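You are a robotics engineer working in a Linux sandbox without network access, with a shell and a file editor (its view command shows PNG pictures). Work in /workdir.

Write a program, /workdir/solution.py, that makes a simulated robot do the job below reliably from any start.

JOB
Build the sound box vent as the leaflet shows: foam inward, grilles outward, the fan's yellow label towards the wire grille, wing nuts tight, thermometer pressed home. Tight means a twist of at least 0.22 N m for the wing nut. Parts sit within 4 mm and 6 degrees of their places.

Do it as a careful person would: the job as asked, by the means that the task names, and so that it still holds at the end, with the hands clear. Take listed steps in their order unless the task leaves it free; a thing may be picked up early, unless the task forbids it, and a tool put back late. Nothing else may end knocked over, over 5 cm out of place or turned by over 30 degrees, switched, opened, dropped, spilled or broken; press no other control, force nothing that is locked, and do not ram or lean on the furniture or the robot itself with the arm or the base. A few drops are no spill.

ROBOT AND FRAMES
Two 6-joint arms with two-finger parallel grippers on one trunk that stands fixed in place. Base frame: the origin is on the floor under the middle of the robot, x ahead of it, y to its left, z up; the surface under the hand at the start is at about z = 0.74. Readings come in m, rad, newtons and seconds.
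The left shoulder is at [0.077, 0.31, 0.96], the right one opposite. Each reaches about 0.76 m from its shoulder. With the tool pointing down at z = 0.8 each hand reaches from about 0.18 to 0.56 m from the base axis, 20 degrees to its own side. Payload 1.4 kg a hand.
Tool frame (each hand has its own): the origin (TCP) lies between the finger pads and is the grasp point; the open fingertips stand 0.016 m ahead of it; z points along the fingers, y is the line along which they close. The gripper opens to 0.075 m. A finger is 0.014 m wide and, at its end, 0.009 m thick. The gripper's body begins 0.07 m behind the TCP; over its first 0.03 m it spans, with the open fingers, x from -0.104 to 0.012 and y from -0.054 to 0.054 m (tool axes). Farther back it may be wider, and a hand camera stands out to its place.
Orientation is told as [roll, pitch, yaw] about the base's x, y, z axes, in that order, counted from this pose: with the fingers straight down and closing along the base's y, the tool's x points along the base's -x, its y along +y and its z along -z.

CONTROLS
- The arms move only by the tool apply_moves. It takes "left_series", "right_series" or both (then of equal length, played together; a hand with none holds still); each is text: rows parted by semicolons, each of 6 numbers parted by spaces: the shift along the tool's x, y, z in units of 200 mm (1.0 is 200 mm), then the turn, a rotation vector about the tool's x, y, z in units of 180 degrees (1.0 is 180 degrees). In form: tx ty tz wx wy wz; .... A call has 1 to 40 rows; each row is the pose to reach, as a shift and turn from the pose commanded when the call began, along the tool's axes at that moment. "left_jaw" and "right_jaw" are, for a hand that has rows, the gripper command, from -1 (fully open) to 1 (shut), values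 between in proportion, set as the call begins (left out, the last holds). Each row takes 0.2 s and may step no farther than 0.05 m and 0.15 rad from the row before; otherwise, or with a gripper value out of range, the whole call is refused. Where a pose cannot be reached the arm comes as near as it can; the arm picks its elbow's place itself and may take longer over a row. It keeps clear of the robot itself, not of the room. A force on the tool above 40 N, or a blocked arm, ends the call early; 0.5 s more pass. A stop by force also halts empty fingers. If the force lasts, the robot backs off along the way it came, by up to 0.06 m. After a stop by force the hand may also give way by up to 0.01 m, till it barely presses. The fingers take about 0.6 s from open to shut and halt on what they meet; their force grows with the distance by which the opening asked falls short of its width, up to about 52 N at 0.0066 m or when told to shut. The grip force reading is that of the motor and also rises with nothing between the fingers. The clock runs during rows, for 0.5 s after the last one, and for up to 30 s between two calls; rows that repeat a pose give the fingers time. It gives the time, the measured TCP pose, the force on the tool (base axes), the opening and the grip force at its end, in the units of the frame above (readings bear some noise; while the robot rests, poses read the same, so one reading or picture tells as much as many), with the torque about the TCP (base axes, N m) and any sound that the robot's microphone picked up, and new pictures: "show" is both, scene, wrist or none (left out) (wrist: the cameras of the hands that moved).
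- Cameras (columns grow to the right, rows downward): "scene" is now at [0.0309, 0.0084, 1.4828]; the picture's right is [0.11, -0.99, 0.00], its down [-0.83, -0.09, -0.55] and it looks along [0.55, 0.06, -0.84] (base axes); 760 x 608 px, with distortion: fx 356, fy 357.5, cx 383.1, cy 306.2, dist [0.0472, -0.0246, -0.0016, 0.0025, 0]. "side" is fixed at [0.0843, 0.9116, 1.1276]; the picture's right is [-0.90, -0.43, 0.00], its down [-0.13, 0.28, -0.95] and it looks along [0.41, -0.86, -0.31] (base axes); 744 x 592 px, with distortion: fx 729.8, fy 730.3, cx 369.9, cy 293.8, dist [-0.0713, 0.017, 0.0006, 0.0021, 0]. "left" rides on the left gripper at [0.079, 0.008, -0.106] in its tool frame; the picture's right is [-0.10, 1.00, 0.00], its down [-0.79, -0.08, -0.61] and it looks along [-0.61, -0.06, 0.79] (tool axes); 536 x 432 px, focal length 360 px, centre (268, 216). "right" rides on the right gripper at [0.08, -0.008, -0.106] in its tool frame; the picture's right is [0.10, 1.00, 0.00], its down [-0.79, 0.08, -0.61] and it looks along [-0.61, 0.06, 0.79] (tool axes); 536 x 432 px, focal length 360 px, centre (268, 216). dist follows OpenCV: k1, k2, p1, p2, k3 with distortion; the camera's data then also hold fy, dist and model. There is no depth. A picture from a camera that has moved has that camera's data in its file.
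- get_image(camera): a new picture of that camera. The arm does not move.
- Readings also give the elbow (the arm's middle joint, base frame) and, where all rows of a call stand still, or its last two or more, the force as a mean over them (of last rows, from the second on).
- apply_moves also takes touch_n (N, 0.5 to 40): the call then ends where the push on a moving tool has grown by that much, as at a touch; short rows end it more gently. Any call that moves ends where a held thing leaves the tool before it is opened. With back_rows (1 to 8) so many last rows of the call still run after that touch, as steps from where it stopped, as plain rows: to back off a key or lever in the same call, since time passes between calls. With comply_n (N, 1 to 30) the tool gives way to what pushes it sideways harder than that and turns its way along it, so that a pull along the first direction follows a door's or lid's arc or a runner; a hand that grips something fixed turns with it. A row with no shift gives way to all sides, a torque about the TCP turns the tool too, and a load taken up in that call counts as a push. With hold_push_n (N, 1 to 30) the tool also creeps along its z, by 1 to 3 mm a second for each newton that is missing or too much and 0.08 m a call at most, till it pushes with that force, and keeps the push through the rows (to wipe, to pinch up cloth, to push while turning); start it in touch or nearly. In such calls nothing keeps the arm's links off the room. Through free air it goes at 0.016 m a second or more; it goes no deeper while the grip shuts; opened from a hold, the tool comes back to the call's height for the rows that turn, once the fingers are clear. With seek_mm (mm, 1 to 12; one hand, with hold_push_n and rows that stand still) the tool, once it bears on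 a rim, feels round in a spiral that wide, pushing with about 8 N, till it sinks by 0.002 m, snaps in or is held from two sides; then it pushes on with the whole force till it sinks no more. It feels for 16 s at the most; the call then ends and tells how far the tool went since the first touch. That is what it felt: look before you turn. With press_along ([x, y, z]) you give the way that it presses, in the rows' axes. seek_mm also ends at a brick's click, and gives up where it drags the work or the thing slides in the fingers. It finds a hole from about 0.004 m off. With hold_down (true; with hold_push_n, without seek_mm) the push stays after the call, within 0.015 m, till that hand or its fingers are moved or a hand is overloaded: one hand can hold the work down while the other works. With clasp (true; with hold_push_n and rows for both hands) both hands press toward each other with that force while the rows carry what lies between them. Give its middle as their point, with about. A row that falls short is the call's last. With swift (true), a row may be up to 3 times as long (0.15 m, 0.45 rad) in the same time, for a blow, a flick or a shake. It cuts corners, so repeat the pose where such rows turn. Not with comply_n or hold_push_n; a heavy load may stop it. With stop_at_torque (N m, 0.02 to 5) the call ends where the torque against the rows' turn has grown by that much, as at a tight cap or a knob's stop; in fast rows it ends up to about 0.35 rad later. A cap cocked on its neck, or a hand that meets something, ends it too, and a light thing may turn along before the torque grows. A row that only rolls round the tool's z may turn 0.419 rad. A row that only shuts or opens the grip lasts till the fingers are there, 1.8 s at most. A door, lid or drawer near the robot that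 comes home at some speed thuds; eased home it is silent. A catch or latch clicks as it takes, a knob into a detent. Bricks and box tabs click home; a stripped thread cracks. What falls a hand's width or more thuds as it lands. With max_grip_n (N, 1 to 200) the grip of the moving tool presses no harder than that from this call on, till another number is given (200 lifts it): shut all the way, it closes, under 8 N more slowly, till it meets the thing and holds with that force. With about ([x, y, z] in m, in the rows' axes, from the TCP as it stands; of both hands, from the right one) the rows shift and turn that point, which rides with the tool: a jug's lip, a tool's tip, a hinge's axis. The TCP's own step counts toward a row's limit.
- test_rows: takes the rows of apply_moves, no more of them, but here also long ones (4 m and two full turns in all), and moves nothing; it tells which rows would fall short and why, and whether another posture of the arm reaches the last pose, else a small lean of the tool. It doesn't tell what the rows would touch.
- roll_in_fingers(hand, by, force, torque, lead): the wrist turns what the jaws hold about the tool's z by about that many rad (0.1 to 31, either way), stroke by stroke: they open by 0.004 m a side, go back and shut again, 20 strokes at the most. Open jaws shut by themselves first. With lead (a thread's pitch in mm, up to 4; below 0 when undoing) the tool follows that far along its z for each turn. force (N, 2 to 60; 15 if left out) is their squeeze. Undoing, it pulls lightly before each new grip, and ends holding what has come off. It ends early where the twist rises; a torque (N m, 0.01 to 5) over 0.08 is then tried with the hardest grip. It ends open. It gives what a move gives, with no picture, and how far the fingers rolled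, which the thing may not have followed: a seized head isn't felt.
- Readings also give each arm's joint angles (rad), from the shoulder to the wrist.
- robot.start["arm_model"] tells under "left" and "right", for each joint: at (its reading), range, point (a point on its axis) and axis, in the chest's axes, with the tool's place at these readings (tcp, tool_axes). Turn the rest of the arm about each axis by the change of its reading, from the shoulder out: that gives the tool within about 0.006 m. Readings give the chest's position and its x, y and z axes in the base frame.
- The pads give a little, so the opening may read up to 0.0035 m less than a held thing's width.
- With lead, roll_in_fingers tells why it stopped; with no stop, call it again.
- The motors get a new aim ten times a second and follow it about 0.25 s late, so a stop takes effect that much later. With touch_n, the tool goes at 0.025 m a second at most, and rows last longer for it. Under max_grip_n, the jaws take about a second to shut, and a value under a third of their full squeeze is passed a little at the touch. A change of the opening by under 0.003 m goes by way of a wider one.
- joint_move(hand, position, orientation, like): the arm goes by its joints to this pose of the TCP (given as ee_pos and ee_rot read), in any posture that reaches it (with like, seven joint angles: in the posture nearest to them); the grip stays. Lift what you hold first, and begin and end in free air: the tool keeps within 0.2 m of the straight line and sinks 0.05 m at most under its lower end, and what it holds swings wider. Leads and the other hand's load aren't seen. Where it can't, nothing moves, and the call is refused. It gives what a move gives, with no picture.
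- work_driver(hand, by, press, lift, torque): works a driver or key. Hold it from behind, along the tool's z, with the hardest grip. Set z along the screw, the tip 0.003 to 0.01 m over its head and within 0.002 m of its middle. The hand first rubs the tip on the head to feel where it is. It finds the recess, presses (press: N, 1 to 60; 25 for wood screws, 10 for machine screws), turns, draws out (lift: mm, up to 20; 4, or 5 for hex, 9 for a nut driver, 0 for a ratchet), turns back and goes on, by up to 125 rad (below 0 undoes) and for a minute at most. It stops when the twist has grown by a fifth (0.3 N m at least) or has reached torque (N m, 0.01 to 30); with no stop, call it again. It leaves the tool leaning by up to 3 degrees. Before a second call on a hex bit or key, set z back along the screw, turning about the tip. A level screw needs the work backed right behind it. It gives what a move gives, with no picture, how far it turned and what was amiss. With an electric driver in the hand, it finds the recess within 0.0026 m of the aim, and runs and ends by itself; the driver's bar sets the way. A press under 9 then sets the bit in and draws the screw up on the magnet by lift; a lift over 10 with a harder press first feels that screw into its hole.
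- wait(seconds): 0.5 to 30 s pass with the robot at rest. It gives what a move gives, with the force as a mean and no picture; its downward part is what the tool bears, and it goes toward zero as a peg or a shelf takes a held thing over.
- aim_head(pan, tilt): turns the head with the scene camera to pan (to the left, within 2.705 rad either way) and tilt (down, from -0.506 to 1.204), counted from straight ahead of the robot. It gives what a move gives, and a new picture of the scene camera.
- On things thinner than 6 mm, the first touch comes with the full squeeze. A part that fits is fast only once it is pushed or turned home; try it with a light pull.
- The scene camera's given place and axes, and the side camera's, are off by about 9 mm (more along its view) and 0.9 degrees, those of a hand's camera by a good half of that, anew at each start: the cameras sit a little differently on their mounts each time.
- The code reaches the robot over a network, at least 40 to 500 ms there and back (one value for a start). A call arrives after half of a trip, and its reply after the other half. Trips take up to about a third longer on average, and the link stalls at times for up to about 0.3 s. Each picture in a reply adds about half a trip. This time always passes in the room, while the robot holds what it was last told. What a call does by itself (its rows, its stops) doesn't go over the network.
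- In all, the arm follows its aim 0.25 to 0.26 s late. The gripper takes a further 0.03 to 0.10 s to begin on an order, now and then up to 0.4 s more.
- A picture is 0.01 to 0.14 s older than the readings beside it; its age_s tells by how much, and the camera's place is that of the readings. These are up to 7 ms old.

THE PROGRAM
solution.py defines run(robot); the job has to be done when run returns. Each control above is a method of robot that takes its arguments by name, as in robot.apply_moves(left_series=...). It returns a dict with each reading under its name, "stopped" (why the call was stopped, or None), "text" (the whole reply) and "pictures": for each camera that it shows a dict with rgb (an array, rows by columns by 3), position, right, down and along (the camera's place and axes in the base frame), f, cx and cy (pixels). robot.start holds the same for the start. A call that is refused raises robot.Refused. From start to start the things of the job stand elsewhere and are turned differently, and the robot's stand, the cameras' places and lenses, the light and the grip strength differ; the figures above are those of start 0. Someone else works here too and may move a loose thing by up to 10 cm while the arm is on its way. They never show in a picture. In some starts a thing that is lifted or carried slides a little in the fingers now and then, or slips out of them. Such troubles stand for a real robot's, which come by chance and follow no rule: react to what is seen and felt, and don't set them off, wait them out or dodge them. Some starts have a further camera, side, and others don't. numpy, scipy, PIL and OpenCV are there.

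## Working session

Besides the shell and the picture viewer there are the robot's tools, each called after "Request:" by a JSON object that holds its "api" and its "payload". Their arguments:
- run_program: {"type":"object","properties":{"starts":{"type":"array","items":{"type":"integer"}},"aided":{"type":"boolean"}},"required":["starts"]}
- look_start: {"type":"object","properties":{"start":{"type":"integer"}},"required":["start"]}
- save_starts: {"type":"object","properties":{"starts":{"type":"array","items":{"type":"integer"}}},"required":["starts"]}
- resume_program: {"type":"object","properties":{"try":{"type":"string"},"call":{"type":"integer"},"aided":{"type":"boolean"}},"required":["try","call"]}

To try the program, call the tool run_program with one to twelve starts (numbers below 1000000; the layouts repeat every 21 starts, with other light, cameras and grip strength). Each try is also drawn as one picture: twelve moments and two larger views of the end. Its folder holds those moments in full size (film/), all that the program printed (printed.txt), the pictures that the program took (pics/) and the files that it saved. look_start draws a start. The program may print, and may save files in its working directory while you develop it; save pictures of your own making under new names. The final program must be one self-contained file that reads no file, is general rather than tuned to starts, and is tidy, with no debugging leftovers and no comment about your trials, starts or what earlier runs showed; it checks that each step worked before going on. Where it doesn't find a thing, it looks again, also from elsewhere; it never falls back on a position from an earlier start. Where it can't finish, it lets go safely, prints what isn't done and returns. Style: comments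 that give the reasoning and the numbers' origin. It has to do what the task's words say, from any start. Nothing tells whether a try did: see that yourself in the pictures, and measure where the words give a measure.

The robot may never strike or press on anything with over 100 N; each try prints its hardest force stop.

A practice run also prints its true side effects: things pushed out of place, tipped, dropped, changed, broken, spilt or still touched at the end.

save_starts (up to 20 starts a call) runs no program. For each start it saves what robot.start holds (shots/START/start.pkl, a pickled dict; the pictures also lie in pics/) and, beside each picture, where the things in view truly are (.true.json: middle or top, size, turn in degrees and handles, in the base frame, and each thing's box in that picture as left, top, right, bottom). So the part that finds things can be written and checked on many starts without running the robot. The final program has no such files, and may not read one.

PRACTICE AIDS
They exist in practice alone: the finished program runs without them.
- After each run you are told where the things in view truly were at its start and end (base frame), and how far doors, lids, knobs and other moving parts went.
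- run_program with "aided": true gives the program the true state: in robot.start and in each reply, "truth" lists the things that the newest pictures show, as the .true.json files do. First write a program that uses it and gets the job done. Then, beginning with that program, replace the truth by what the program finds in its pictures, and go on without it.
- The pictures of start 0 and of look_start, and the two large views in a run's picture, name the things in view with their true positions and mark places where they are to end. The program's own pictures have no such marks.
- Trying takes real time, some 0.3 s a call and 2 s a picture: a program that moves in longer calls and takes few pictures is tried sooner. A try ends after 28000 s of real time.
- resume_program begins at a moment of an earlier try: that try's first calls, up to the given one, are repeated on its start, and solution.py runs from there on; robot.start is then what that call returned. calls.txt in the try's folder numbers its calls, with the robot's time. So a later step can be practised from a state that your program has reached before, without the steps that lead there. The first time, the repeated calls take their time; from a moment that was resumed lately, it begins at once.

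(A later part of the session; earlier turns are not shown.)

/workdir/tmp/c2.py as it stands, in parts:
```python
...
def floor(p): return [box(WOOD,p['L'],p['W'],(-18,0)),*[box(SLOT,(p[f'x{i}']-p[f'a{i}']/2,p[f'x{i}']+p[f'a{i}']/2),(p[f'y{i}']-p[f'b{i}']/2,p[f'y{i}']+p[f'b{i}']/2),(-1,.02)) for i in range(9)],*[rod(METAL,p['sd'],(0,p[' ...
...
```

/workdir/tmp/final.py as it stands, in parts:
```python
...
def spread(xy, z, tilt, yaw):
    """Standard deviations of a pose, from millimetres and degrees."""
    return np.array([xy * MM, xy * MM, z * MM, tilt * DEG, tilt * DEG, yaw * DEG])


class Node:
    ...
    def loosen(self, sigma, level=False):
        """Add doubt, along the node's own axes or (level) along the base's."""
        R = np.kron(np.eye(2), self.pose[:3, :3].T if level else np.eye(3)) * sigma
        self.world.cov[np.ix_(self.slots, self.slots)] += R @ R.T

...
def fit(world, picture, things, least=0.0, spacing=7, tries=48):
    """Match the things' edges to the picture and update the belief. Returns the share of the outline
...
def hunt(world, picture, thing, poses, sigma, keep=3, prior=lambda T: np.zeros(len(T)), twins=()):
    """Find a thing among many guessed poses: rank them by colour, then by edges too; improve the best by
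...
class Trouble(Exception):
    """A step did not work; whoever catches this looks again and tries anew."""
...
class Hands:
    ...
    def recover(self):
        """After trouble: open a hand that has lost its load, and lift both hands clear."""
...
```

```bash
cd /workdir && sed -n 1,60p tmp/final.py; echo ......; sed -n 1695,1790p tmp/final.py; echo ......; sed -n 2540,2682p tmp/final.py
```

```text
import collections
import contextlib
import functools
import itertools
import math

import cv2
import numpy as np
from scipy.spatial import ConvexHull
from scipy.spatial.transform import Rotation

DEG = math.pi / 180
DOWN = np.diag([-1.0, 1.0, -1.0])
SIDE = {"left": 1.0, "right": -1.0}


def unit(v):
    v = np.asarray(v, float)
    return v / np.maximum(np.linalg.norm(v, axis=-1, keepdims=True), 1e-12)


def turn(axis, angle):
    """Rotation matrices about a coordinate axis (0, 1, 2), for any array of angles."""
    angle = np.asarray(angle, float)
    i, j = (axis + 1) % 3, (axis + 2) % 3
    R = np.zeros(angle.shape + (3, 3))
    R[..., axis, axis] = 1
    R[..., i, i] = R[..., j, j] = np.cos(angle)
    R[..., j, i] = np.sin(angle)
    R[..., i, j] = -R[..., j, i]
    return R


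def rotvec(R):
    return Rotation.from_matrix(R).as_rotvec()


def pose(p=(0, 0, 0), R=None):
    p = np.asarray(p, float)
    R = np.eye(3) if R is None else np.asarray(R, float)
    T = np.zeros(np.broadcast_shapes(p.shape[:-1], R.shape[:-2]) + (4, 4))
    T[..., :3, :3], T[..., :3, 3], T[..., 3, 3] = R, p, 1
    return T


def flat_pose(x, y, z, yaw):
    return pose(np.stack(np.broadcast_arrays(x, y, z), -1), turn(2, yaw))


def up(height):
    return flat_pose(0, 0, height, 0)


def inv(T):
    Rt = np.swapaxes(T[..., :3, :3], -1, -2)
    return pose(-(Rt @ T[..., :3, 3:])[..., 0], Rt)


def carry(T, P):
    """Points P (n, 3) moved by the pose or poses T."""
......
        for k in ok[clearance(arm.boxes(q[ok], OPENING), self.room.obstacles(arm=other)) > 0.03]:
            if self.world.cast(eye[k], (point - eye[k])[None], own)[0][0] > 1 - 0.05 / far[k]:
                arm.jaw = OPENING
                return self.drive(arm, q[k])
        raise Trouble("no view")

    def glance(self, arm, without=None):
        """Take a picture with a hand's camera, and correct the belief by its fingers and the things at rest."""
        picture = self.rig.picture(arm.name)
        fingers = fit(self.world, picture, arm.fingers, 0.1, tries=12)
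        things, saved = self.room.at_rest([without, arm.held, self.other(arm).held]), self.world.save()
        picture.share = fit(self.world, picture, things, 0.33, tries=150)
        if picture.share < 0.5:
            # The hand may be farther off than reckoned; a wider search counts only if it finds clearly more.
            first, least = self.world.save(), max(picture.share + 0.04, 0.38)
            self.world.restore(saved)
            arm.hand.loosen(2 * PLAY)
            share = fit(self.world, picture, things, least, tries=200)
            if share > least:
                picture.share = share
            else:
                self.world.restore(first)
        return picture

    def confirm(self, picture, thing, node, sigmas, level=False):
        """Match one thing anew, allowing its node each of these changes in turn; a wider one has to find more. True if it is there."""
        saved, results, mirrors = self.world.save(), [], CHROME in thing.shape.material
        for stage, sigma in enumerate(sigmas):
            node.loosen(sigma, level)
            share = fit(self.world, picture, [thing], tries=32 * (1 + 3 * stage))
            suited = likeness(picture, thing.shape, thing.pose[None], backdrop(self.world, picture, thing, thing.pose[None]))[2][0]
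            if share > 0.55 and suited > 0.75 and stage < 2:
                return True
            if share > 0.3 and suited > 0.65 - 0.25 * (mirrors or share > 0.55):
                results.append((share + suited - 0.06 * stage ** 2, self.world.save()))
            self.world.restore(saved)
        if results:
            self.world.restore(max(results, key=lambda result: result[0])[1])
        return bool(results)

    def sight(self, arm, thing):
        """Check that a thing is where it is believed to be."""
        picture = self.glance(arm, thing if thing.name not in ("floor", "lid") else None)
        sigma = spread(1, 0.3, 0.5, 1) if thing.parent else spread(3, 0.3, 0.3, 3)
        if not self.confirm(picture, thing, thing, [sigma, 4 * sigma], True):
            raise Trouble(f"the {thing.name} is not where it was")

    def sight_held(self, arm, eye):
        """Measure, with the camera of the hand `eye`, how the held thing sits in the fingers."""
        picture, thing = self.glance(eye), arm.held
        if thing.name == "thermometer" and not arm.measured:
            # The pads do not square a disc: it may sit some 20 degrees off any way.
            sigma, T = spread(2, 2, 9, 9), thing.pose
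            guesses = T @ pose(thing.shape.centre + 0.015 * Z) @ nudge(self.world.random.normal(size=(3000, 6)) * sigma * [1, 1, 1, 1.3, 1.3, 0])
            merit = hunt(self.world, picture, thing, guesses @ pose(-thing.shape.centre - 0.015 * Z), sigma / 2, 6)
            arm.grasp.put(arm.hand, np.eye(4), spread(1.5, 1.5, 3, 3))
            thing.hang(arm.grasp, np.zeros(6))
            arm.measured = True
        sigma = SLIDE + (thing.name == "nut") * spread(0, 0, 0, 3)
        # A panel that slips may stay in the fingers, some 15 mm and 20 degrees from where it was.
        slipped = [sigma * [9, 2, 9, 2, 9, 2]] * (thing.name in SEATS)
        if not self.confirm(picture, thing, arm.grasp, [sigma, 4 * sigma, *slipped]):
            raise Trouble(f"the {thing.name} does not show in the fingers")
        return picture

    def roomiest(self, arm, thing, width, tool):
        """The opening that leaves the fingers most room, towards the thing and towards its neighbours."""
        if thing.name == "floor":
            return width + 0.009  # One finger goes into a slot.
        openings = np.minimum(width + np.array([0.01, 0.014, 0.019, 0.025]), OPENING)
        around = self.room.obstacles([thing])
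        room = np.min([clearance(arm.boxes(arm.solve(up(np.full(4, h)) @ tool)[0], openings), around) for h in (0.008, 0.02)], 0)
        return openings[np.argmax(np.minimum(room + 0.004, (openings - width) / 2) - 0.01 * openings)]

    def take(self, arm, thing, grip, force=200):
        """Come down on a thing and close the fingers on it."""
        def aim(height):
            """Should the thing prove farther off than planned, the fingers rather take a little less of it than stretch the arm."""
            tools = skewed(thing, thing.pose @ grip.pose, grip.skew) @ up(-np.linspace(0, 0.006, 7))
            elbow = np.minimum(arm.solve(tools)[0][:, 2], STRETCHED)
            return up(height) @ tools[(elbow + 1e-4 * np.arange(7) * (elbow < STRETCHED)).argmax() * (thing.name not in ("buffer", "nut"))]

        height = rise(thing, thing.pose, aim(0))[0]
        arm.jaw = self.roomiest(arm, thing, opening_for(grip.width, grip.skew) - 0.014, aim(0))
        self.travel(arm, aim(height))
        before = thing.pose
        self.sight(arm, thing)
        if np.linalg.norm(gap(before, thing.pose)[:3]) > 0.006:
            arm.glide(aim(height))
            self.sight(arm, thing)
        arm.home_in(aim(height - 0.008), 0.002, tries=2)
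        arm.glide(aim(0.002))
        # The shoulder's friction varies by about a degree, which tells the more the farther the hand is out.
        if np.linalg.norm(gap(arm.pose, aim(0))[:3]) > max(0.011, 0.023 * np.linalg.norm(arm.pose[:3, 3] - arm_root(arm.name))):
            raise Trouble(f"the hand is held up on its way to the {thing.name}")
        arm.home_in(aim(0), 0.0015, tries=2)
......
                self.winders[nut] = Winder(nut, self.bring(nut, self.studs(nut, NUT_START, -math.pi), self.lower))
            if self.wind(self.winders[nut], work):
                return
            del self.winders[nut]
            nut.hang(None, np.zeros(6))
            nut.sure = False
        raise Trouble("a wing nut does not stay on its stud")

    def wind(self, winder, work):
        """Take a nut on its stud, work on it and let go; after trouble, look at it and begin anew. False if it is not there."""
        for attempt in range(5):
            try:
                arm = self.holder()
                if not arm:
                    arm, grip, _ = Planner(self.room, winder.nut, variety=attempt).leg([winder.seat]) or [None] * 3
                    if not arm:
                        raise Trouble("no hand can turn the nut")
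                    self.take(arm, winder.nut, grip)
                winder.begin(arm)
                work(winder)
                arm.relax()
                arm.set_jaw(0.056)
                arm.lift(0.035)
                self.floor.loosen(spread(2, 0, 0, 1), True)
                if self.read_wings(arm, winder):
                    return True
            except Trouble as trouble:
                self.floor.loosen(spread(4, 0, 0, 1.5), True)
                self.recover()
            if not self.find_wings(winder):
                return False
        raise Trouble("a wing nut cannot be turned")

    def find_wings(self, winder):
        for look in range(4):
            with contextlib.suppress(Trouble):
                if look == 2:
                    self.review()
                winder.note(SEATED)
                arm = self.arms["left" if middle(winder.nut)[1] > 0 else "right"]
                self.view(arm, middle(winder.nut), 0.18, variety=0.1)
                if self.read_wings(arm, winder):
                    return True
        return False

    def read_wings(self, arm, winder):
        """See whether a nut is on its stud, and how it is turned: the hub slips in the pads until the wings bear on them."""
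        nut, done = winder.nut, winder.half_turns * math.pi + winder.angle
        winder.note(SEATED)
        picture, T = self.glance(arm, nut), nut.pose
        merit = hunt(self.world, picture, nut, T @ flat_pose(0, 0, 0, np.arange(-15, 15) * 6 * DEG), spread(1, 2, 0.5, 4))
        there = merit > 0.4 and sits(nut, T, spread(4, 8, 15, 1))
        if there:
            # A half turn that is all but done counts as done, so that the next grip has the whole range before it.
            turns, angle = divmod(done - wrap(yaw_of(inv(T) @ nut.pose), math.pi) + 0.15, math.pi)
            winder.half_turns, winder.angle = int(turns), angle - 0.15
        winder.note(SEATED)
        return there

    def thermometer(self):
        """Stand its stem in the lid's hole, as deep as the grip allows, and push it home with the fingertips."""
        thing = self.room.things["thermometer"][0]
        seats = [Seat(self.lid, place(*PROBE_HOLE, yaw, LID + out), (30 - out) * MM, cost=out / 10) for out in (8, 18) for yaw in range(0, 360, 30)]
        # The arm gives about 1.4 mm for each newton, so these aims below the dial press with some 10, 20 and 28 N.
        for push in (0.015, 0.028, 0.04):
            if not (thing.sure and thing.parent is self.lid):
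                self.bring(thing, seats)
            try:
                if self.press_home(thing, push):
                    return
            except Trouble as trouble:
                thing.sure = False
                self.recover()
        raise Trouble("the thermometer does not go home")

    def press_home(self, thing, push):
        """Press on the dial with the shut fingers. True if it is heard to snap in, or is seen to lie on the lid."""
        home = place(*PROBE_HOLE, 0, LID)
        thing.loosen(spread(0, 5, 0, 0))
        tips = self.lid.pose @ home @ up(0.0098) @ np.array([tip_pinch(heading(a), tilt) for a in range(0, 360, 20) for tilt in (0, 12, 24)])
        options = [(strain(np.minimum(*arm.solve(up(np.array([[-push], [0.04]])) @ tips)[1])) + 3 * tips[:, 2, 2], arm) for arm in self.arms.values()]
        cost, arm = min(options, key=lambda option: option[0].min())
        grip, arm.jaw = inv(self.lid.pose) @ tips[cost.argmin()], 0.002
        self.travel(arm, up(0.04) @ self.lid.pose @ grip)
        self.glance(arm, thing)
        arm.home_in(up(0.025) @ self.lid.pose @ grip, 0.002, tries=2)
        reply = arm.glide(up(-push) @ self.lid.pose @ grip, step=0.005, learn=False)
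        arm.relax()
        arm.lift(0.04)
        thing.put(self.lid, home, spread(0.5, 4, 1, 0))
        if "snap" in str(reply.get("heard")):
            return True
        self.view(arm, middle(thing), 0.2, [1, 0, -0.7])
        self.sight(arm, thing)
        return thing.T[2, 3] - home[2, 3] < 0.0025

    def steps(self):
        """The leaflet's steps in their order, as (what it brings about, what to call)."""
        def each(name, step, order):
            return [(f"{name} {n + 1} of {len(order)}", functools.partial(step, k)) for n, k in enumerate(order)]

        return [("parts found", self.survey), ("cameras matched", self.calibrate), ("floor set ready", self.draw_near),
                *each("baffle", functools.partial(self.inner, "baffle"), (2, 1, 0)),
                *[(kind, functools.partial(self.inner, kind, 0)) for kind in ("fan", "filter", "louvre", "grille")],
                *each("side wall", self.wall, (0, 1)), ("lid", self.close_lid), *each("buffer", self.buffer, range(4)),
                # The studs stand outside the walls, so one tight nut alone would lever the lid up: all four go on loosely first.
                *each("wing nut started", functools.partial(self.screw, Winder.run_down), range(4)),
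                *each("wing nut tight", functools.partial(self.screw, Winder.tighten), (3, 2, 1, 0)),
                # The lid may settle under the later nuts, which would slacken the first two.
                *each("wing nut still tight", functools.partial(self.screw, Winder.tighten), (3, 2)),
                ("thermometer", self.thermometer)]

    def attempt(self, name, step):
        """Do a step; if it fails, put everything down, look round, and do it once more. True if it worked."""
        for again in (False, True):
            try:
                if again:
                    self.give_up()
                    self.review()
                step()
                return True
            except (Trouble, ArithmeticError, LookupError, ValueError) as trouble:
                print(f"{name}: {trouble}")
        return False


def run(robot):
    job = Job(robot)
    undone = dict(job.steps())
    try:
        for name, step in job.steps():
            if job.attempt(name, step):
                del undone[name]
            elif "tight" not in name:
                # Each part goes on top of those before it; only a nut that is not tight is in nothing's way.
                break
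    except TimeoutError as trouble:
        print(f"Stopped: {trouble}.")
    finally:
        print(f"Not done: {', '.join(undone)}." if undone else "The vent is built.")
        job.rig.deadline = np.inf
        job.give_up()
```

```bash
cd /workdir && grep -n "#" tmp/final.py | grep -i -E "start|trial|tried|run |runs|earlier|debug|practice|seen to|was seen|measured|showed|found that|truth" ; echo ---; grep -n -i -E "\bprint\(|open\(|traceback|pickle|import |truth|PATIENCE" tmp/final.py
```

```text
88:# Links and joint ranges as robot.start["arm_model"] gives them. The joint vector used here is
660:# The kit, measured from pictures (mm). A panel's origin is the middle of its shoulder, with x along it,
1072:# The table as a half-space, and the plate that carries the arms (measured from the side camera's pictures).
1092:        # Its printed lines also pass for its edges, so it is tried farther along them.
1914:            # The joints keep their aim best once they all run downwards, so the aim is checked just above the rim.
2150:        # The walls' slots run close by the baffles, so a panel comes down outside of them.
---
1:import collections
2:import contextlib
3:import functools
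4:import itertools
5:import math
7:import cv2
8:import numpy as np
9:from scipy.spatial import ConvexHull
10:from scipy.spatial.transform import Rotation
787:PATIENCE = 3300
1009:        self.robot, self.world, self.time, self.deadline = robot, World(), 0.0, PATIENCE
2662:                print(f"{name}: {trouble}")
2677:        print(f"Stopped: {trouble}.")
2679:        print(f"Not done: {', '.join(undone)}." if undone else "The vent is built.")
```

```bash
cd /workdir && export OMP_NUM_THREADS=1 OPENBLAS_NUM_THREADS=1 && cat > dev/strip_subs.py <<'EOF'
DOC = '''"""Build the sound box vent.

The program keeps a belief about where the parts, the cameras and its own hands are, each with its uncertainty, and corrects it
by matching the parts' shapes to the pictures. The hands lie some millimetres and degrees from where the motors read them, so
every grip and every insertion is aimed by sight, from the same picture that shows the fingers or the held part. A planner
picks the grips, and a hand-over where one grip cannot bring a part from where it lies to its seat. Each step is checked by
sight, touch or sound before the next begins.

Lengths are in metres and angles in radians unless said otherwise; a pose is a 4 x 4 matrix in the base frame.
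"""
'''
SUBS = [
    ("import collections\nimport contextlib", DOC + "import collections\nimport contextlib"),
    ("        fingers = fit(self.world, picture, arm.fingers", "        fit(self.world, picture, arm.fingers"),
    ("            merit = hunt(self.world, picture, thing, guesses @", "            hunt(self.world, picture, thing, guesses @"),
    ("            except Trouble as trouble:\n                self.floor.loosen(spread(4", "            except Trouble:\n                self.floor.loosen(spread(4"),
    ("            except Trouble as trouble:\n                thing.sure = False\n                self.recover()\n        raise Trouble(\"the thermometer", "            except Trouble:\n                thing.sure = False\n                self.recover()\n        raise Trouble(\"the thermometer"),
]
EOF
python dev/strip.py tmp/final.py; grep -n "4 %" tmp/final.py; sed -n 780,800p tmp/final.py; grep -n -E "DEV|\bsay\b|\bsnap\(|\btell\(" tmp/final.py; grep -n "^_\|[ ,(]_ *[,=)]" tmp/final.py | grep -v "^[0-9]*: " ; grep -n "#" tmp/final.py | wc -l
```

```text
unused globals ['_']
attributes never read []
methods never used []
2692 lines; longest 159
1322:            # The tab's colour varies by under 4 % along it, the rack's by up to 20 %.
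FINGER_BULK = [finger_bulk(1), finger_bulk(-1)]
HAND_SHAPE = Shape(box(OTHER, (-104, 12), 112, (-100, -66)), rod(OTHER, 66, (-200, -100), (-44, 0), sides=8))
LINK_SHAPES = [None, Shape(box(OTHER, 70, 70, (40, 220)), box(OTHER, 110, 110, (220, 300))), Shape(box(OTHER, (-40, 280), 84, (-45, 55))),
               Shape(box(OTHER, (-40, 100), 72, (-110, 30))), None, None]
CAMERA_SHAPE = Shape(box(OTHER, 34, 34, (-32, -2)), box(OTHER, 14, (0, 75), (-70, -20)))
# What each joint's reading may be off by, and how far it rests short of its command (degrees).
JOINT_ERROR = np.array([0.9, 0.8, 0.8, 3.0, 2.0, 4.0]) * DEG
FRICTION = np.array([0.33, 1.25, 0.85, 0.65, 0.65, 0.75]) * DEG
# The joints' stiffness (N m/rad) and the lid's weight (N), from how far the joints give under it: 20 mm in all, at a long reach.
STIFFNESS, LID_WEIGHT = np.array([80, 80, 80, 10, 10, 10]), 3.1
PLAY, JITTER = spread(3.5, 3, 0.6, 0.7), spread(0.6, 0.5, 0.12, 0.16)
HAND_MOUNT = np.array([3 * MM, 3 * MM, 6.5 * MM, 0.3 * DEG, 0.3 * DEG, 0.3 * DEG])
# With the elbow straighter than this, the robot sets its joints some degrees off, and the tool up to 40 mm.
STRETCHED = 30 * DEG
# About how far the hand and its load travel for a radian of each joint (m).
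LEVER = np.array([0.45, 0.45, 0.35, 0.28, 0.22, 0.14])
# The job takes some 2400 s; what is not done within this time (s) is most likely beyond these hands.
PATIENCE = 3300


class Trouble(Exception):
1857:            # It is the corner nearer to the fingers, and after trouble the other one, unless the joints' ends say otherwise.
149
```

```bash
cd /workdir && export OMP_NUM_THREADS=1 OPENBLAS_NUM_THREADS=1 && cat mockall.sh; nproc; (time OFF=-4 timeout 240 ./mockall.sh 1 3 15) 2>&1 | tail -30
```

```text
#!/bin/bash
# mockall.sh verbose layouts...
cd /workdir; export OMP_NUM_THREADS=1 OPENBLAS_NUM_THREADS=1; V=$1; shift
printf '%s\n' "$@" | xargs -P2 -I{} sh -c "python dev/mock.py $V {} > tmp/mock_{}.txt 2>&1"
for l in "$@"; do tail -1 tmp/mock_$l.txt | cut -c1-330; done
1
3 floL bafL bafL bafL fanR filL louL louL griL walL walL lidL bufR bufR bufR bufL bufR bufL nutR nutR nutR nutL nutR nutL nutL nutL nutR nutR nutL nutL theR theR [] calls 582 rows 6338 cpu 29
15 bafL bafL bafL fanR filL louL louR griL walL walL walL lidL lidL bufR bufR bufR bufR bufL nutR nutR nutR nutL nutR nutL nutL nutL nutR nutR nutL nutL theR theR [] calls 585 rows 6516 cpu 45

real	0m46.360s
user	1m9.620s
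sys	0m4.761s
```

```bash
cd /workdir && export OMP_NUM_THREADS=1 OPENBLAS_NUM_THREADS=1 && sed -i 's/varies by under 4 % along it/varies by under 5 % along it/' dev/k*.py && python dev/strip.py solution.py && head -20 dev/mock.py && cat dev/lib.py | head -30; python -c "import solution; print('ok')"; grep -n "^[^ #].*\b_\b" solution.py | cut -c1-160
```

```text
unused globals ['_']
attributes never read []
methods never used []
2692 lines; longest 159
# kinematic dry run of the whole job on true layouts: python mock.py verbose layouts...
exec(open('/workdir/dev/lib.py').read()); exec(open('/workdir/dev/truth.py').read())
V=int(sys.argv[1]); _s=say; L=[]
def say(*a):
    if V>1 or 'TROUBLE' in a[0] or V and ('plan' in a[0] or 'meeting' in a[0] or 'elbow' in a[0]): _s(*a)
import types
def tell(*a): pass
MODE="full"
class R:
    n=0
    def __init__(s,l): s.start=pickle.load(open(f'/workdir/shots/{l}/start.pkl','rb'))
def setq(arm,q,w=None):
    arm.q=np.array(q); arm.command=arm.q.copy()
    if w is not None: arm.width=w
    for node,T in zip(arm.links+[arm.hand],arm_links(arm.name,arm.q)): node.read=T
    for node,side in zip(arm.fingers,(1,-1)): node.read=pose([0,side*arm.width/2,0])
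def follow(arm,path,learn=True,jaw=None,**o):
    R.n+=1; R.rows+=len(path)+4
    if jaw is not None: arm.jaw=jaw
    setq(arm,path[-1],jaw if jaw else None if jaw is None else arm.want); return {'stopped':0,'t':0,arm.name+'_wrist_torque':[0,0,1]}
# loads the pieces into one namespace, plus drawing helpers
import os,pickle,json,glob,sys
for _k in sorted(glob.glob('/workdir/dev/k[0-9].py')): exec(compile(open(_k).read(),_k,'exec'))
np.set_printoptions(suppress=True,linewidth=170,precision=3)
def cam_pose(p): 
    R=np.stack([p['right'],p['down'],p['along']],1); u,_,v=np.linalg.svd(R); return pose(p['position'],u@v)
def read_pose(o,h): return pose(o[h+'_ee_pos'],Rotation.from_euler('xyz',o[h+'_ee_rot']).as_matrix()@DOWN)
def draw(world,pic,things,sc=2,rot=None,col=(0,255,255),im=None):
    if im is None: im=cv2.resize(np.clip(pic.rgb,0,255).astype(np.uint8)[...,::-1],None,fx=sc,fy=sc,interpolation=cv2.INTER_CUBIC)
    s=world.outline(pic,things,3)
    for p in s['pixel']:
        x,y=((p+.5)*sc-.5).round().astype(int); im[y,x]=col
        if sc>=2: im[y,min(x+1,im.shape[1]-1)]=col
    return im
def sheet(ims,cols,out):
    H=max(i.shape[0] for i in ims);W=max(i.shape[1] for i in ims); rows=(len(ims)+cols-1)//cols
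    o=np.zeros((rows*H,min(cols,len(ims))*W,3),np.uint8)
    for k,i in enumerate(ims): o[k//cols*H:k//cols*H+i.shape[0],k%cols*W:k%cols*W+i.shape[1]]=i
    cv2.imwrite(out,o)
def flip(im): return im[::-1,::-1].copy()
def bundle(views,builders,par,free,rounds=3,prior=3.,first_tries=100,verbose=True):
    """views: list of (world,pic,things); builders: {node name: f(par)->list of solids}"""
    free=list(free); par=dict(par); p0=np.array([par[k] for k in free],float)
    covs=[v[0].cov.copy() for v in views]; T0=[[n.T.copy() for n in v[0].nodes] for v in views]
    for it in range(rounds):
        shapes={k:Shape(*f(par)) for k,f in builders.items()}
        dC={}
        for k,f in builders.items():
            base=np.vstack([c for _,c in f(par)]); dC[k]=np.stack([(np.vstack([c for _,c in f({**par,p:par[p]+.01})])-base)*100*MM for p in free],-1)
        H=np.eye(len(free))/prior**2; g=-(np.array([par[k] for k in free])-p0)/prior**2; qs=[];rs=[]
ok
```

```bash
cd /workdir && grep -n "#" solution.py | cut -c1-175 | sed 's/  */ /g'
```

```text
98:# Links and joint ranges as robot.start["arm_model"] gives them. The joint vector used here is
99:# (azimuth, shoulder, elbow, wrist pitch, wrist roll, tool spin), with the same signs for both arms.
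148: # Near full stretch the elbow's angle says little, so the length to spare counts, at a lever of 0.25 m.
153:# ---------------------------------------------------------------------------------------------
154:# Shapes: every thing is a few convex solids, each of one material.
194: # For keeping clear, each solid but the mere markings counts as the box around it.
203: # Small faces get more than their share, since they tell most about a pose.
241:# ---------------------------------------------------------------------------------------------
242:# What is believed about the room: a tree of poses with one covariance (a Kalman filter).
289:# The logarithms of red and of blue over green on the table, as a mean over many cameras.
306: # Ratios of the colour channels tell the materials apart at any brightness; the limits lie midway between
307: # the materials' mean ratios. The green table shows each camera's colour cast and each picture's exposure.
320: # Wood pales as it nears glare; in the shade its light tints what is grey, so some tints suit both.
332: # Beyond the table, and on the robot, most is grey.
444: # An edge within one material, or before something unknown, often does not show; nor does a sliver's colour.
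471:# Rough brightness of each material's upper faces; upright faces are about two thirds as bright.
526: # Only the few directions that this picture depends on are searched.
535: # Points of one edge share their errors (0.5 px of blur, 0.25 mm of shape), so long edges count less.
621: # A pose's neighbours lose some rank, so that other places get their turn too.
669:# ---------------------------------------------------------------------------------------------
670:# The kit, measured from pictures (mm). A panel's origin is the middle of its shoulder, with x along it,
671:# z up and its marked side (grille, foam or label) towards +y; so a seated panel's origin lies on its board.
693:# Where the leaflet puts each panel on the floor: x, y (mm) and the way its marked side faces (degrees of yaw).
696:# How the kit comes on its rack, whose shallow slots hold it 2 mm high, and on its tray.
730:# ---------------------------------------------------------------------------------------------
731:# Keeping clear: boxes against boxes.
757:# ---------------------------------------------------------------------------------------------
758:# The arms: where they truly are, and how to bring them to a pose in spite of friction.
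761:# A finger's cross-sections as the hand's camera shows them: height, front, back, inner and outer face (mm).
785:# What each joint's reading may be off by, and how far it rests short of its command (degrees).
788:# The joints' stiffness (N m/rad) and the lid's weight (N), from how far the joints give under it: 20 mm in all, at a long reach.
792:# With the elbow straighter than this, the robot sets its joints some degrees off, and the tool up to 40 mm.
794:# About how far the hand and its load travel for a radian of each joint (m).
796:# The job takes some 2400 s; what is not done within this time (s) is most likely beyond these hands.
817: # The readings are true to about 2 mm for a tool that points down in the middle of its range. So each joint's
818: # error comes with a shift of the whole arm that cancels it there; a level tool may lie 25 mm short.
904: # Where the tool cannot rise as it is turned, the shoulder alone lifts it on.
909: # The other hand may be overhead; then the way must stay lower.
920: # The arm follows 0.25 s late, so it rests at the two corners not to cut them.
943: # A stop sets the command of both arms to about where they stand.
1021: # The things are placed as the head first sees them, so its error shows as a shift of both arms.
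1037: # Every search and every new try needs a picture, and the hands are at rest for it: so this is where to give up.
1047:# ---------------------------------------------------------------------------------------------
1048:# Finding the things.
1067:# How things can come to lie, other than upright: turns about their x and y axes (degrees).
1082:# The table as a half-space, and the plate that carries the arms (measured from the side camera's pictures).
1088:# What gives a thing away in a picture: a material, about how high that lies (mm), and how finely to search (mm).
1102: # Its printed lines also pass for its edges, so it is tried farther along them.
1135: # What does not ride on a board has to be seen from close by before it is taken.
1159: # The rim is drawn in by 5 px (12 mm), about what the camera's own error may put it out by.
1216: # The leaflet is as white as the dial, and its outline is known only roughly.
1252: # No guess may lie within another thing, or a seated panel would be taken for its lost twin.
1269: # It is round, so its x axis may as well be level.
1271: # The thermometer slides in its hole, so it may stand there at any depth.
1276: # What reaches into another part has most likely borrowed that part's edges.
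1306: # The hole, an eighth of this patch, takes over 35 % of the wood's red away; grain and noise under 8 %.
1322: # The tab's colour varies by under 5 % along it, the rack's by up to 20 %.
1327: # With no tab at either edge, it is rather the rack's own edge that was taken for a wall.
1341: # The thermometer is small and mirrors the table; a weak match would only stand in the way as a phantom.
1346:# ---------------------------------------------------------------------------------------------
1347:# Choosing grips, hands and places to regrip.
1350:# The corners of a fingertip, in the tool's axes (mm).
1386: # By an edge, deep enough for the whole pad (it ends 10 mm behind the TCP): the top, or else an end or the foot.
1398: # Across its width, which is the only way when it lies flat.
1402: # Lying flat, these are narrow enough for the fingers only across the tab.
1405: # By the web between a wall's slot and the board's edge.
1408: # Leaning across the handle, one fingertip at its foot and the other over its far edge.
1417: # By the hub, the wings standing out between the fingers, and high enough to clear the buffer in the end.
1425: # The stem will do to fetch it by.
1427: # Or the dial between face and back, the fingertips stopping short of the stem.
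1492: # The thing must have its full width between the pads at a point 8 mm from their ends.
1527: # Clear of all around it: a must on the way down to a seat, and welcome on the way up.
1532: # A leaning hand aims less well, and its camera sees less of the place.
1537: # A hand that leans by more than 8 degrees wrenches at what it turns; a regrip is better than that.
1552: # From above the thing, the hand's camera should see it past its neighbours.
1563: # Until it is reckoned, clearance is taken to cost as much as a gap of 2 mm.
1590: # The top edge serves best. An end or the foot, beside the tab, mostly calls for a hand-over.
1597: # The tool dips about the edge's lower corner, which then lies a little above the open lower finger.
1612: # The fingertip may graze the table, but not the board.
1643:# ---------------------------------------------------------------------------------------------
1644:# Looking, picking and putting.
1646:# The middle of what a hand's camera sees below its fingertips, as a direction in the tool's axes.
1648:# How a thing may sit in the fingers, in the tool's axes: the pads fix all but a slide and a turn on them.
1650:# Half the length of the part of a panel that goes into its slot.
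1673: # Finding the command again may lower the hand by 20 mm, so that is done higher up.
1718: # The hand may be farther off than reckoned; a wider search counts only if it finds clearly more.
1756: # The pads do not square a disc: it may sit some 20 degrees off any way.
1764: # A panel that slips may stay in the fingers, some 15 mm and 20 degrees from where it was.
1773: return width + 0.009 # One finger goes into a slot.
1797: # The shoulder's friction varies by about a degree, which tells the more the farther the hand is out.
1803: # The pads have 6 mm of a nut's hub in height, and as much to either side.
1813: # A disc on a panel's face, 3 mm thick, may or may not be between the pads; a handle stays aslant till it is lifted.
1816: # The pads square the thing up and centre it; its slide and turn on them stay as they were, as does the way a nut's wings point.
1835: # A tab that is cocked in its slot takes the board up with it. Free, a wall reads up to 4.5 N, the others 3 N.
1854: # A tab goes in by one corner, the other 4.5 mm higher: then only its thickness has to meet the slot.
1857: # It is the corner nearer to the fingers, and after trouble the other one, unless the joints' ends say otherwise.
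1878: # On a level spot, a thing that does not show well can still be put down by feel.
1896: # The other panels stand 1.6 mm inside a wall and the studs 8 mm outside: once it is past
1897: # the studs' tops, it slides down along them, which also squares it.
1899: # At 95 mm its tab would be on a baffle, which any further push would tip out of its slot.
1912: # Down till the thing stays behind, which shows that it stands.
1919: # What the cameras tell is off by up to a millimetre, so later tries are strewn about it.
1924: # The joints keep their aim best once they all run downwards, so the aim is checked just above the rim.
1934: # The wrist gives about 2 mm for each newton, so against friction a sweep of 9 mm moves the corner
1935: # by some 3 mm. It drops in, slides to the slot's end, and the rest of the tab follows.
1938: # A joint that turns back may lift the hand by 5 mm, so the aim first goes well below where the corner is.
1944: # It bears on the rim, and is trailed round in a widening spiral.
1946: # Down by steps of 14 mm (10 N at the most) while it follows: a lid may be on at one end only, and tilt.
1985: # A long thing in a shallow grip may stand some degrees out of the pads' plane.
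2007: # A standing panel is seen aslant, so that its face shows.
2013: # Paper and worn paint have the dial's colours, but show under a third of its edges.
2059: # What was taken for friction since the last long move may have been an obstacle.
2081: # Straight down until the hand stays behind, so that the thing does not fall.
2108: # After three troubles with one grip, another grip is the best hope.
2125: # A grip that is of no use anywhere is handed over even if the other hand cannot finish the way.
2155: # Only the rack, which is empty by now, has room for it.
2160: # The walls' slots run close by the baffles, so a panel comes down outside of them.
2171: # The closed box, which both hands reach, will do for the small parts that do not roll.
2178: # All that it stands on should be level for 25 mm around; at a pinch, 35 mm around its middle will do.
2179: # Nothing may stand within 25 mm of it.
2185: # On the rack only a wall, standing across the slots, is sure not to sink into one.
2188: # Spots 8 cm apart are enough to choose from: the roomy ones, at an easy reach.
2205: # With its middle 45 mm from the table's edge (33 mm from the drawn-in rim), no push on a slot or stud tips it.
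2214: # If it slips from the fingers, it lies where it had got to, and that is looked at either way.
2248: # The fingers' underside, some 5 mm from their middle, lies on the corner that stands out most against it.
2261: # Fingers that reach deep and stand steep are least likely to slip over the edge.
2279: # With its middle on a board it lies level there, which is surer than what the pictures tell of its height.
2295: # A fingertip that grazes the table stays some 4 mm behind, which the aim then makes up for.
2302: # The fingers leave the way they came, so as not to lift it.
2318: # The tips come down 22 mm before the edge, 6 mm above its underside.
2322: # The wall's middle has to stay 20 mm within the rack, or it would tip off.
2327: # The tips' own width and the joints' give leave about 18 mm of their way without effect.
2342:# The job asks for 0.22 N m; the reading holds up to 0.1 N m of the wrist's own friction, and some noise.
2343:# A buffer that is turned along adds about as much again.
2345:# A nut slides 7.5 mm on to its stud before the thread takes, and meets its buffer a little over 12 half turns later.
2368: # How much higher than planned the hand is to close, and how far it sags below its aim.
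2377: # The wrist follows about half a row later than the rest of the arm.
2398: # Fingers that stand wider than the hub have caught the buffer below it; narrower, they are too high.
2410: # A stop may come of a mere jolt; the torque at rest tells.
2415: # A stop comes 0.3 s late and the wrist gives 0.18 N m a degree, so the hand turns slowly; since the
2416: # torque reads true only at rest, it goes on in small steps from the first sign of resistance.
2500: # Even the black fan shows a fifth of its edges in some view; an empty slot passes for a tenth at most.
2509: # Should one have fallen, the other goes first, which makes room on the rack.
2520: # At full stretch a hand aims badly, so the lid is first drawn near, and a strained grip is taken only in the end.
2603: # A half turn that is all but done counts as done, so that the next grip has the whole range before it.
2613: # The arm gives about 1.4 mm for each newton, so these aims below the dial press with some 10, 20 and 28 N.
2655: # The studs stand outside the walls, so one tight nut alone would lever the lid up: all four go on loosely first.
2658: # The lid may settle under the later nuts, which would slacken the first two.
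2684: # Each part goes on top of those before it; only a nut that is not tight is in nothing's way.
```

```bash
cd /workdir && cp solution.py tmp/final_0619.py && md5sum solution.py
```

```text
d5c141770612245f5d09b44c23f0cbe1  solution.py
```

Request:
{"api": "run_program", "payload": {"starts": [273,274]}}

```text
start 273: the program ran to its end; ended at 2492 s after 1151 calls; force stops 0; side effects: none; picture: runs/038_start273/film.png
truly, at the start (base frame, m): vent floor middle [0.369, -0.012, 0.807], turned -93.0 degrees; side wall middle [0.454, 0.385, 0.797], turned 1.0 degrees; side wall middle [0.455, 0.33, 0.797], turned 1.0 degrees; foam baffle middle [0.35, 0.269, 0.797], turned 1.0 degrees; foam baffle middle [0.703, 0.308, 0.788], turned 3.0 degrees; foam baffle middle [0.416, 0.515, 0.788], turned -68.0 degrees; louvre panel middle [0.338, 0.21, 0.797], turned 1.0 degrees; wire grille panel middle [0.574, 0.212, 0.797], turned 1.0 degrees; blue dust filter middle [0.456, 0.213, 0.797], turned 1.0 degrees; cooling fan middle [0.611, -0.365, 0.818], turned 33.0 degrees; vent lid middle [0.605, -0.003, 0.755], turned 92.0 degrees; rubber buffer middle [0.444, -0.245, 0.782], turned -86.0 degrees; rubber buffer middle [0.447, -0.3, 0.782], turned -86.0 degrees; rubber buffer middle [0.451, -0.355, 0.782], turned -86.0 degrees; rubber buffer middle [0.454, -0.41, 0.782], turned -86.0 degrees; wing nut middle [0.504, -0.241, 0.787], turned 4.0 degrees
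truly, at the end (base frame, m): vent floor middle [0.369, -0.009, 0.807], turned -94.0 degrees; side wall middle [0.423, -0.013, 0.795], turned 86.0 degrees; side wall middle [0.316, -0.005, 0.795], turned -94.0 degrees; foam baffle middle [0.379, -0.058, 0.795], turned -4.0 degrees; foam baffle middle [0.387, 0.042, 0.795], turned -4.0 degrees; foam baffle middle [0.355, -0.006, 0.795], turned 176.0 degrees; louvre panel middle [0.379, 0.132, 0.795], turned 176.0 degrees; wire grille panel middle [0.358, -0.15, 0.795], turned -4.0 degrees; blue dust filter middle [0.377, 0.091, 0.795], turned -4.0 degrees; cooling fan middle [0.362, -0.106, 0.786], turned -4.0 degrees; vent lid middle [0.37, -0.01, 0.858], turned -94.0 degrees; rubber buffer middle [0.286, -0.141, 0.856], turned 160.0 degrees; rubber buffer middle [0.43, -0.152, 0.856], turned 107.0 degrees; rubber buffer middle [0.307, 0.134, 0.856], turned 175.0 degrees; rubber buffer middle [0.453, 0.123, 0.856], turned 175.0 degrees; wing nut middle [0.285, -0.141, 0.87], turned 46.0 degrees
The vent is built.

start 274: the program ran to its end; ended at 2811 s after 1301 calls; force stops 0; side effects: none; picture: runs/038_start274/film.png
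truly, at the start (base frame, m): vent floor middle [0.434, 0.05, 0.807], turned -88.0 degrees; side wall middle [0.566, 0.445, 0.797], turned -7.0 degrees; side wall middle [0.559, 0.391, 0.797], turned -7.0 degrees; foam baffle middle [0.448, 0.343, 0.797], turned -7.0 degrees; foam baffle middle [0.552, 0.331, 0.797], turned -7.0 degrees; foam baffle middle [0.595, 0.533, 0.788], turned 147.0 degrees; louvre panel middle [0.428, 0.287, 0.797], turned -7.0 degrees; wire grille panel middle [0.663, 0.259, 0.797], turned -7.0 degrees; blue dust filter middle [0.546, 0.274, 0.797], turned -7.0 degrees; cooling fan middle [0.58, -0.193, 0.818], turned 165.0 degrees; vent lid middle [0.64, 0.05, 0.755], turned -90.0 degrees; rubber buffer middle [0.417, -0.174, 0.782], turned -88.0 degrees; rubber buffer middle [0.419, -0.229, 0.782], turned -88.0 degrees; rubber buffer middle [0.421, -0.284, 0.782], turned -88.0 degrees; rubber buffer middle [0.423, -0.339, 0.782], turned -88.0 degrees; wing nut middle [0.477, -0.172, 0.787], turned 2.0 degrees
truly, at the end (base frame, m): vent floor middle [0.368, 0.05, 0.807], turned -90.0 degrees; side wall middle [0.422, 0.05, 0.795], turned 90.0 degrees; side wall middle [0.315, 0.05, 0.795], turned -90.0 degrees; foam baffle middle [0.382, 0.002, 0.795], turned -1.0 degrees; foam baffle middle [0.354, 0.052, 0.795], turned 0.0 degrees; foam baffle middle [0.382, 0.102, 0.795], turned 0.0 degrees; louvre panel middle [0.369, 0.191, 0.795], turned 179.0 degrees; wire grille panel middle [0.367, -0.092, 0.795], turned 0.0 degrees; blue dust filter middle [0.368, 0.15, 0.795], turned 0.0 degrees; cooling fan middle [0.367, -0.048, 0.786], turned 0.0 degrees; vent lid middle [0.368, 0.05, 0.858], turned -91.0 degrees; rubber buffer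 middle [0.294, -0.088, 0.856], turned 167.0 degrees; rubber buffer middle [0.44, -0.088, 0.856], turned 145.0 degrees; rubber buffer middle [0.296, 0.188, 0.856], turned -180.0 degrees; rubber buffer middle [0.442, 0.188, 0.856], turned -179.0 degrees; wing nut middle [0.294, -0.088, 0.87], turned 130.0 degrees
The vent is built.
```

```bash
cd /workdir && md5sum solution.py tmp/final_0619.py && ls runs/038_start273 runs/038_start273/film && cat runs/038_start273/printed.txt runs/038_start274/printed.txt && tail -5 runs/038_start273/calls.txt | cut -c1-250
```

```text
d5c141770612245f5d09b44c23f0cbe1  solution.py
d5c141770612245f5d09b44c23f0cbe1  tmp/final_0619.py
runs/038_start273:
calls.txt
film
film.png
pics
printed.txt
solution.py

runs/038_start273/film:
00_0s.png
01_84s.png
02_137s.png
03_266s.png
04_412s.png
05_579s.png
06_889s.png
07_1165s.png
08_1435s.png
09_1771s.png
10_2076s.png
11_2492s.png
The vent is built.
The vent is built.
1147 2482.3 s apply_moves
1148 2483.0 s apply_moves
1149 2484.6 s apply_moves
1150 2486.2 s apply_moves
1151 2492.2 s apply_moves
```

View /workdir/runs/038_start273/film.png

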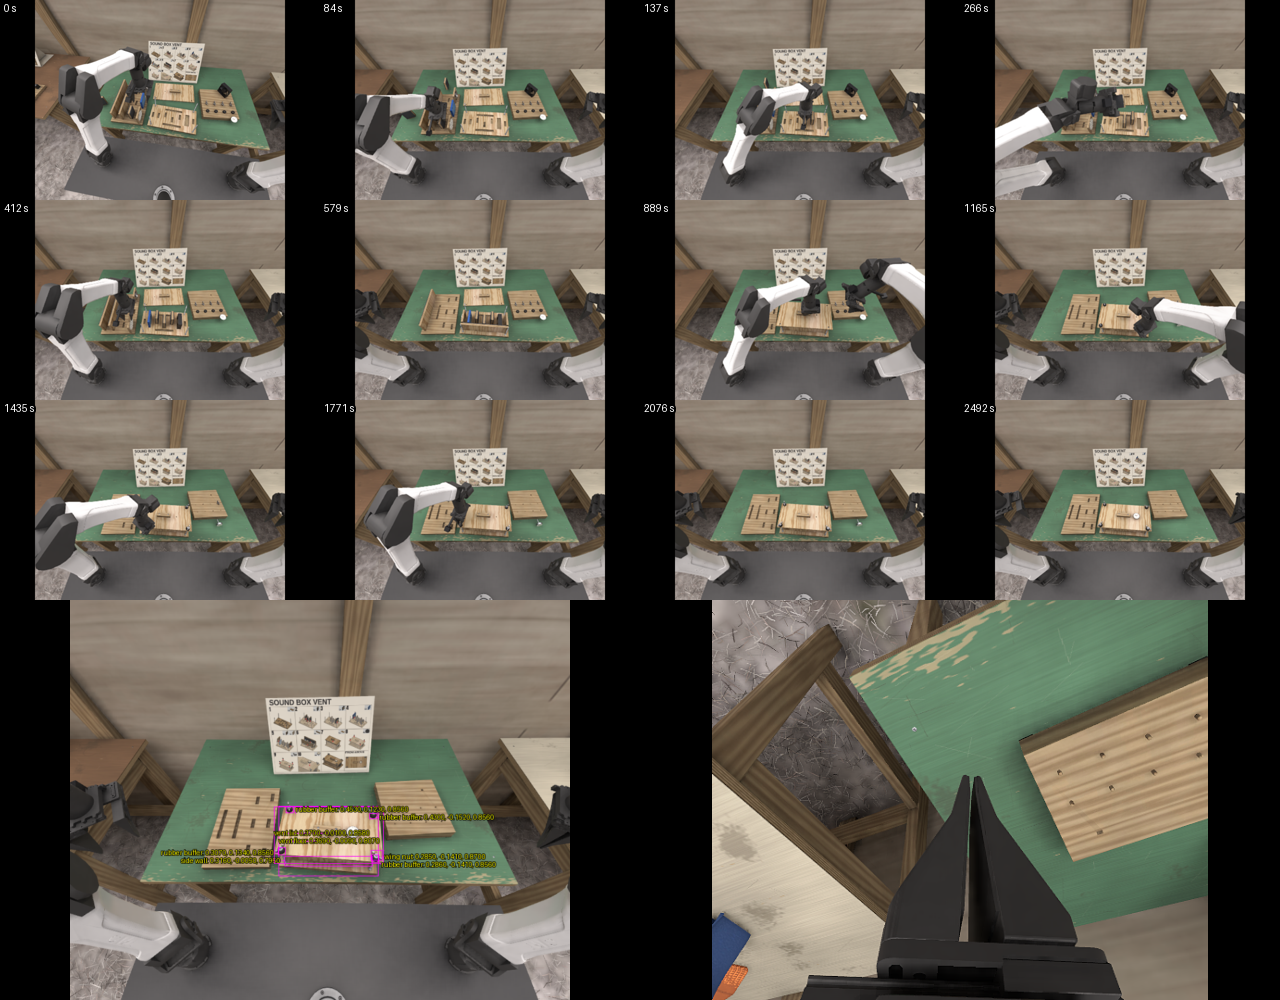

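View /workdir/runs/038_start274/film.png

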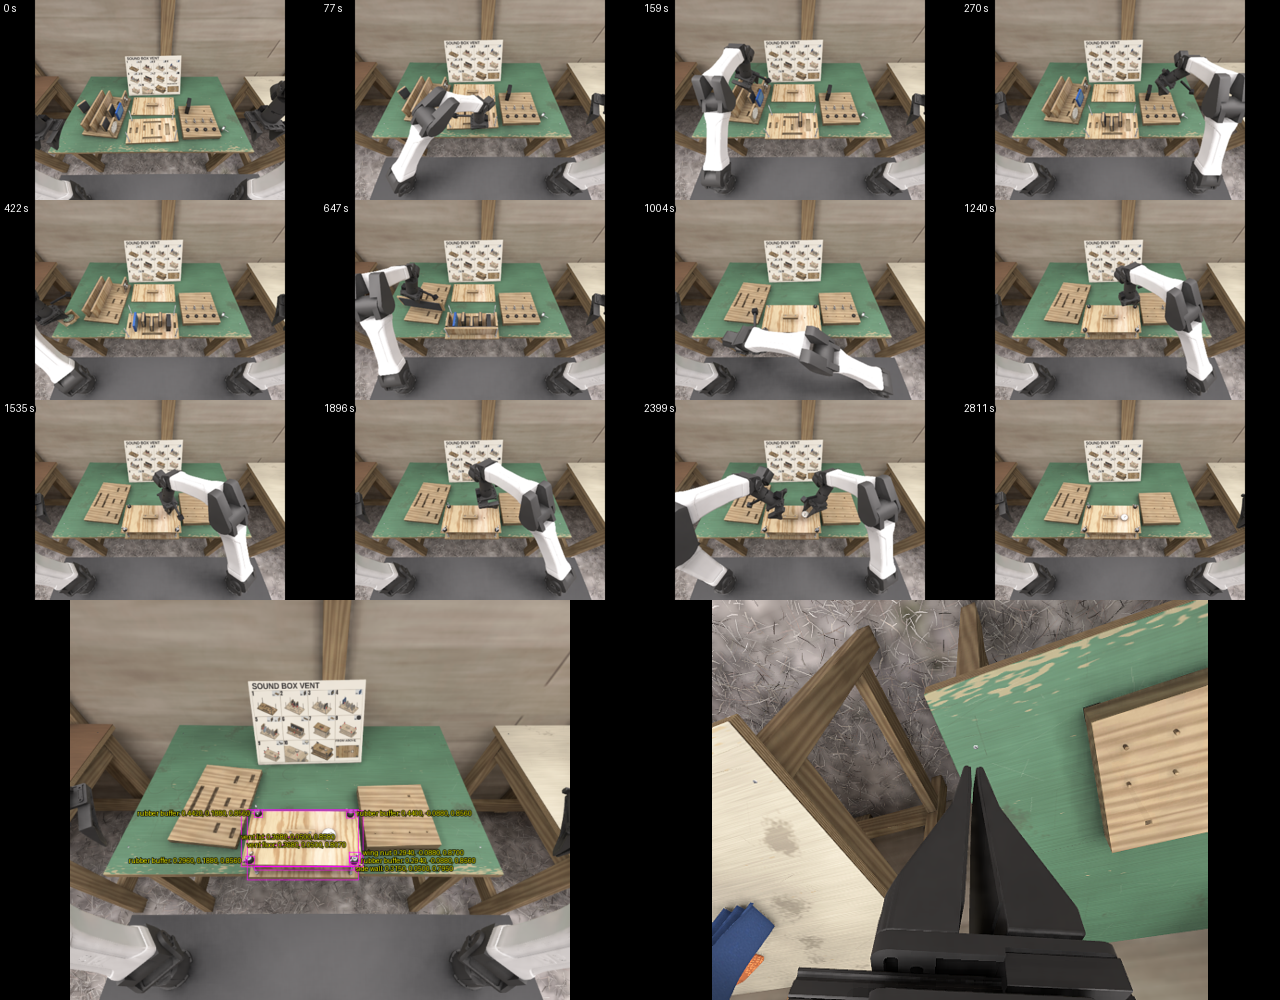

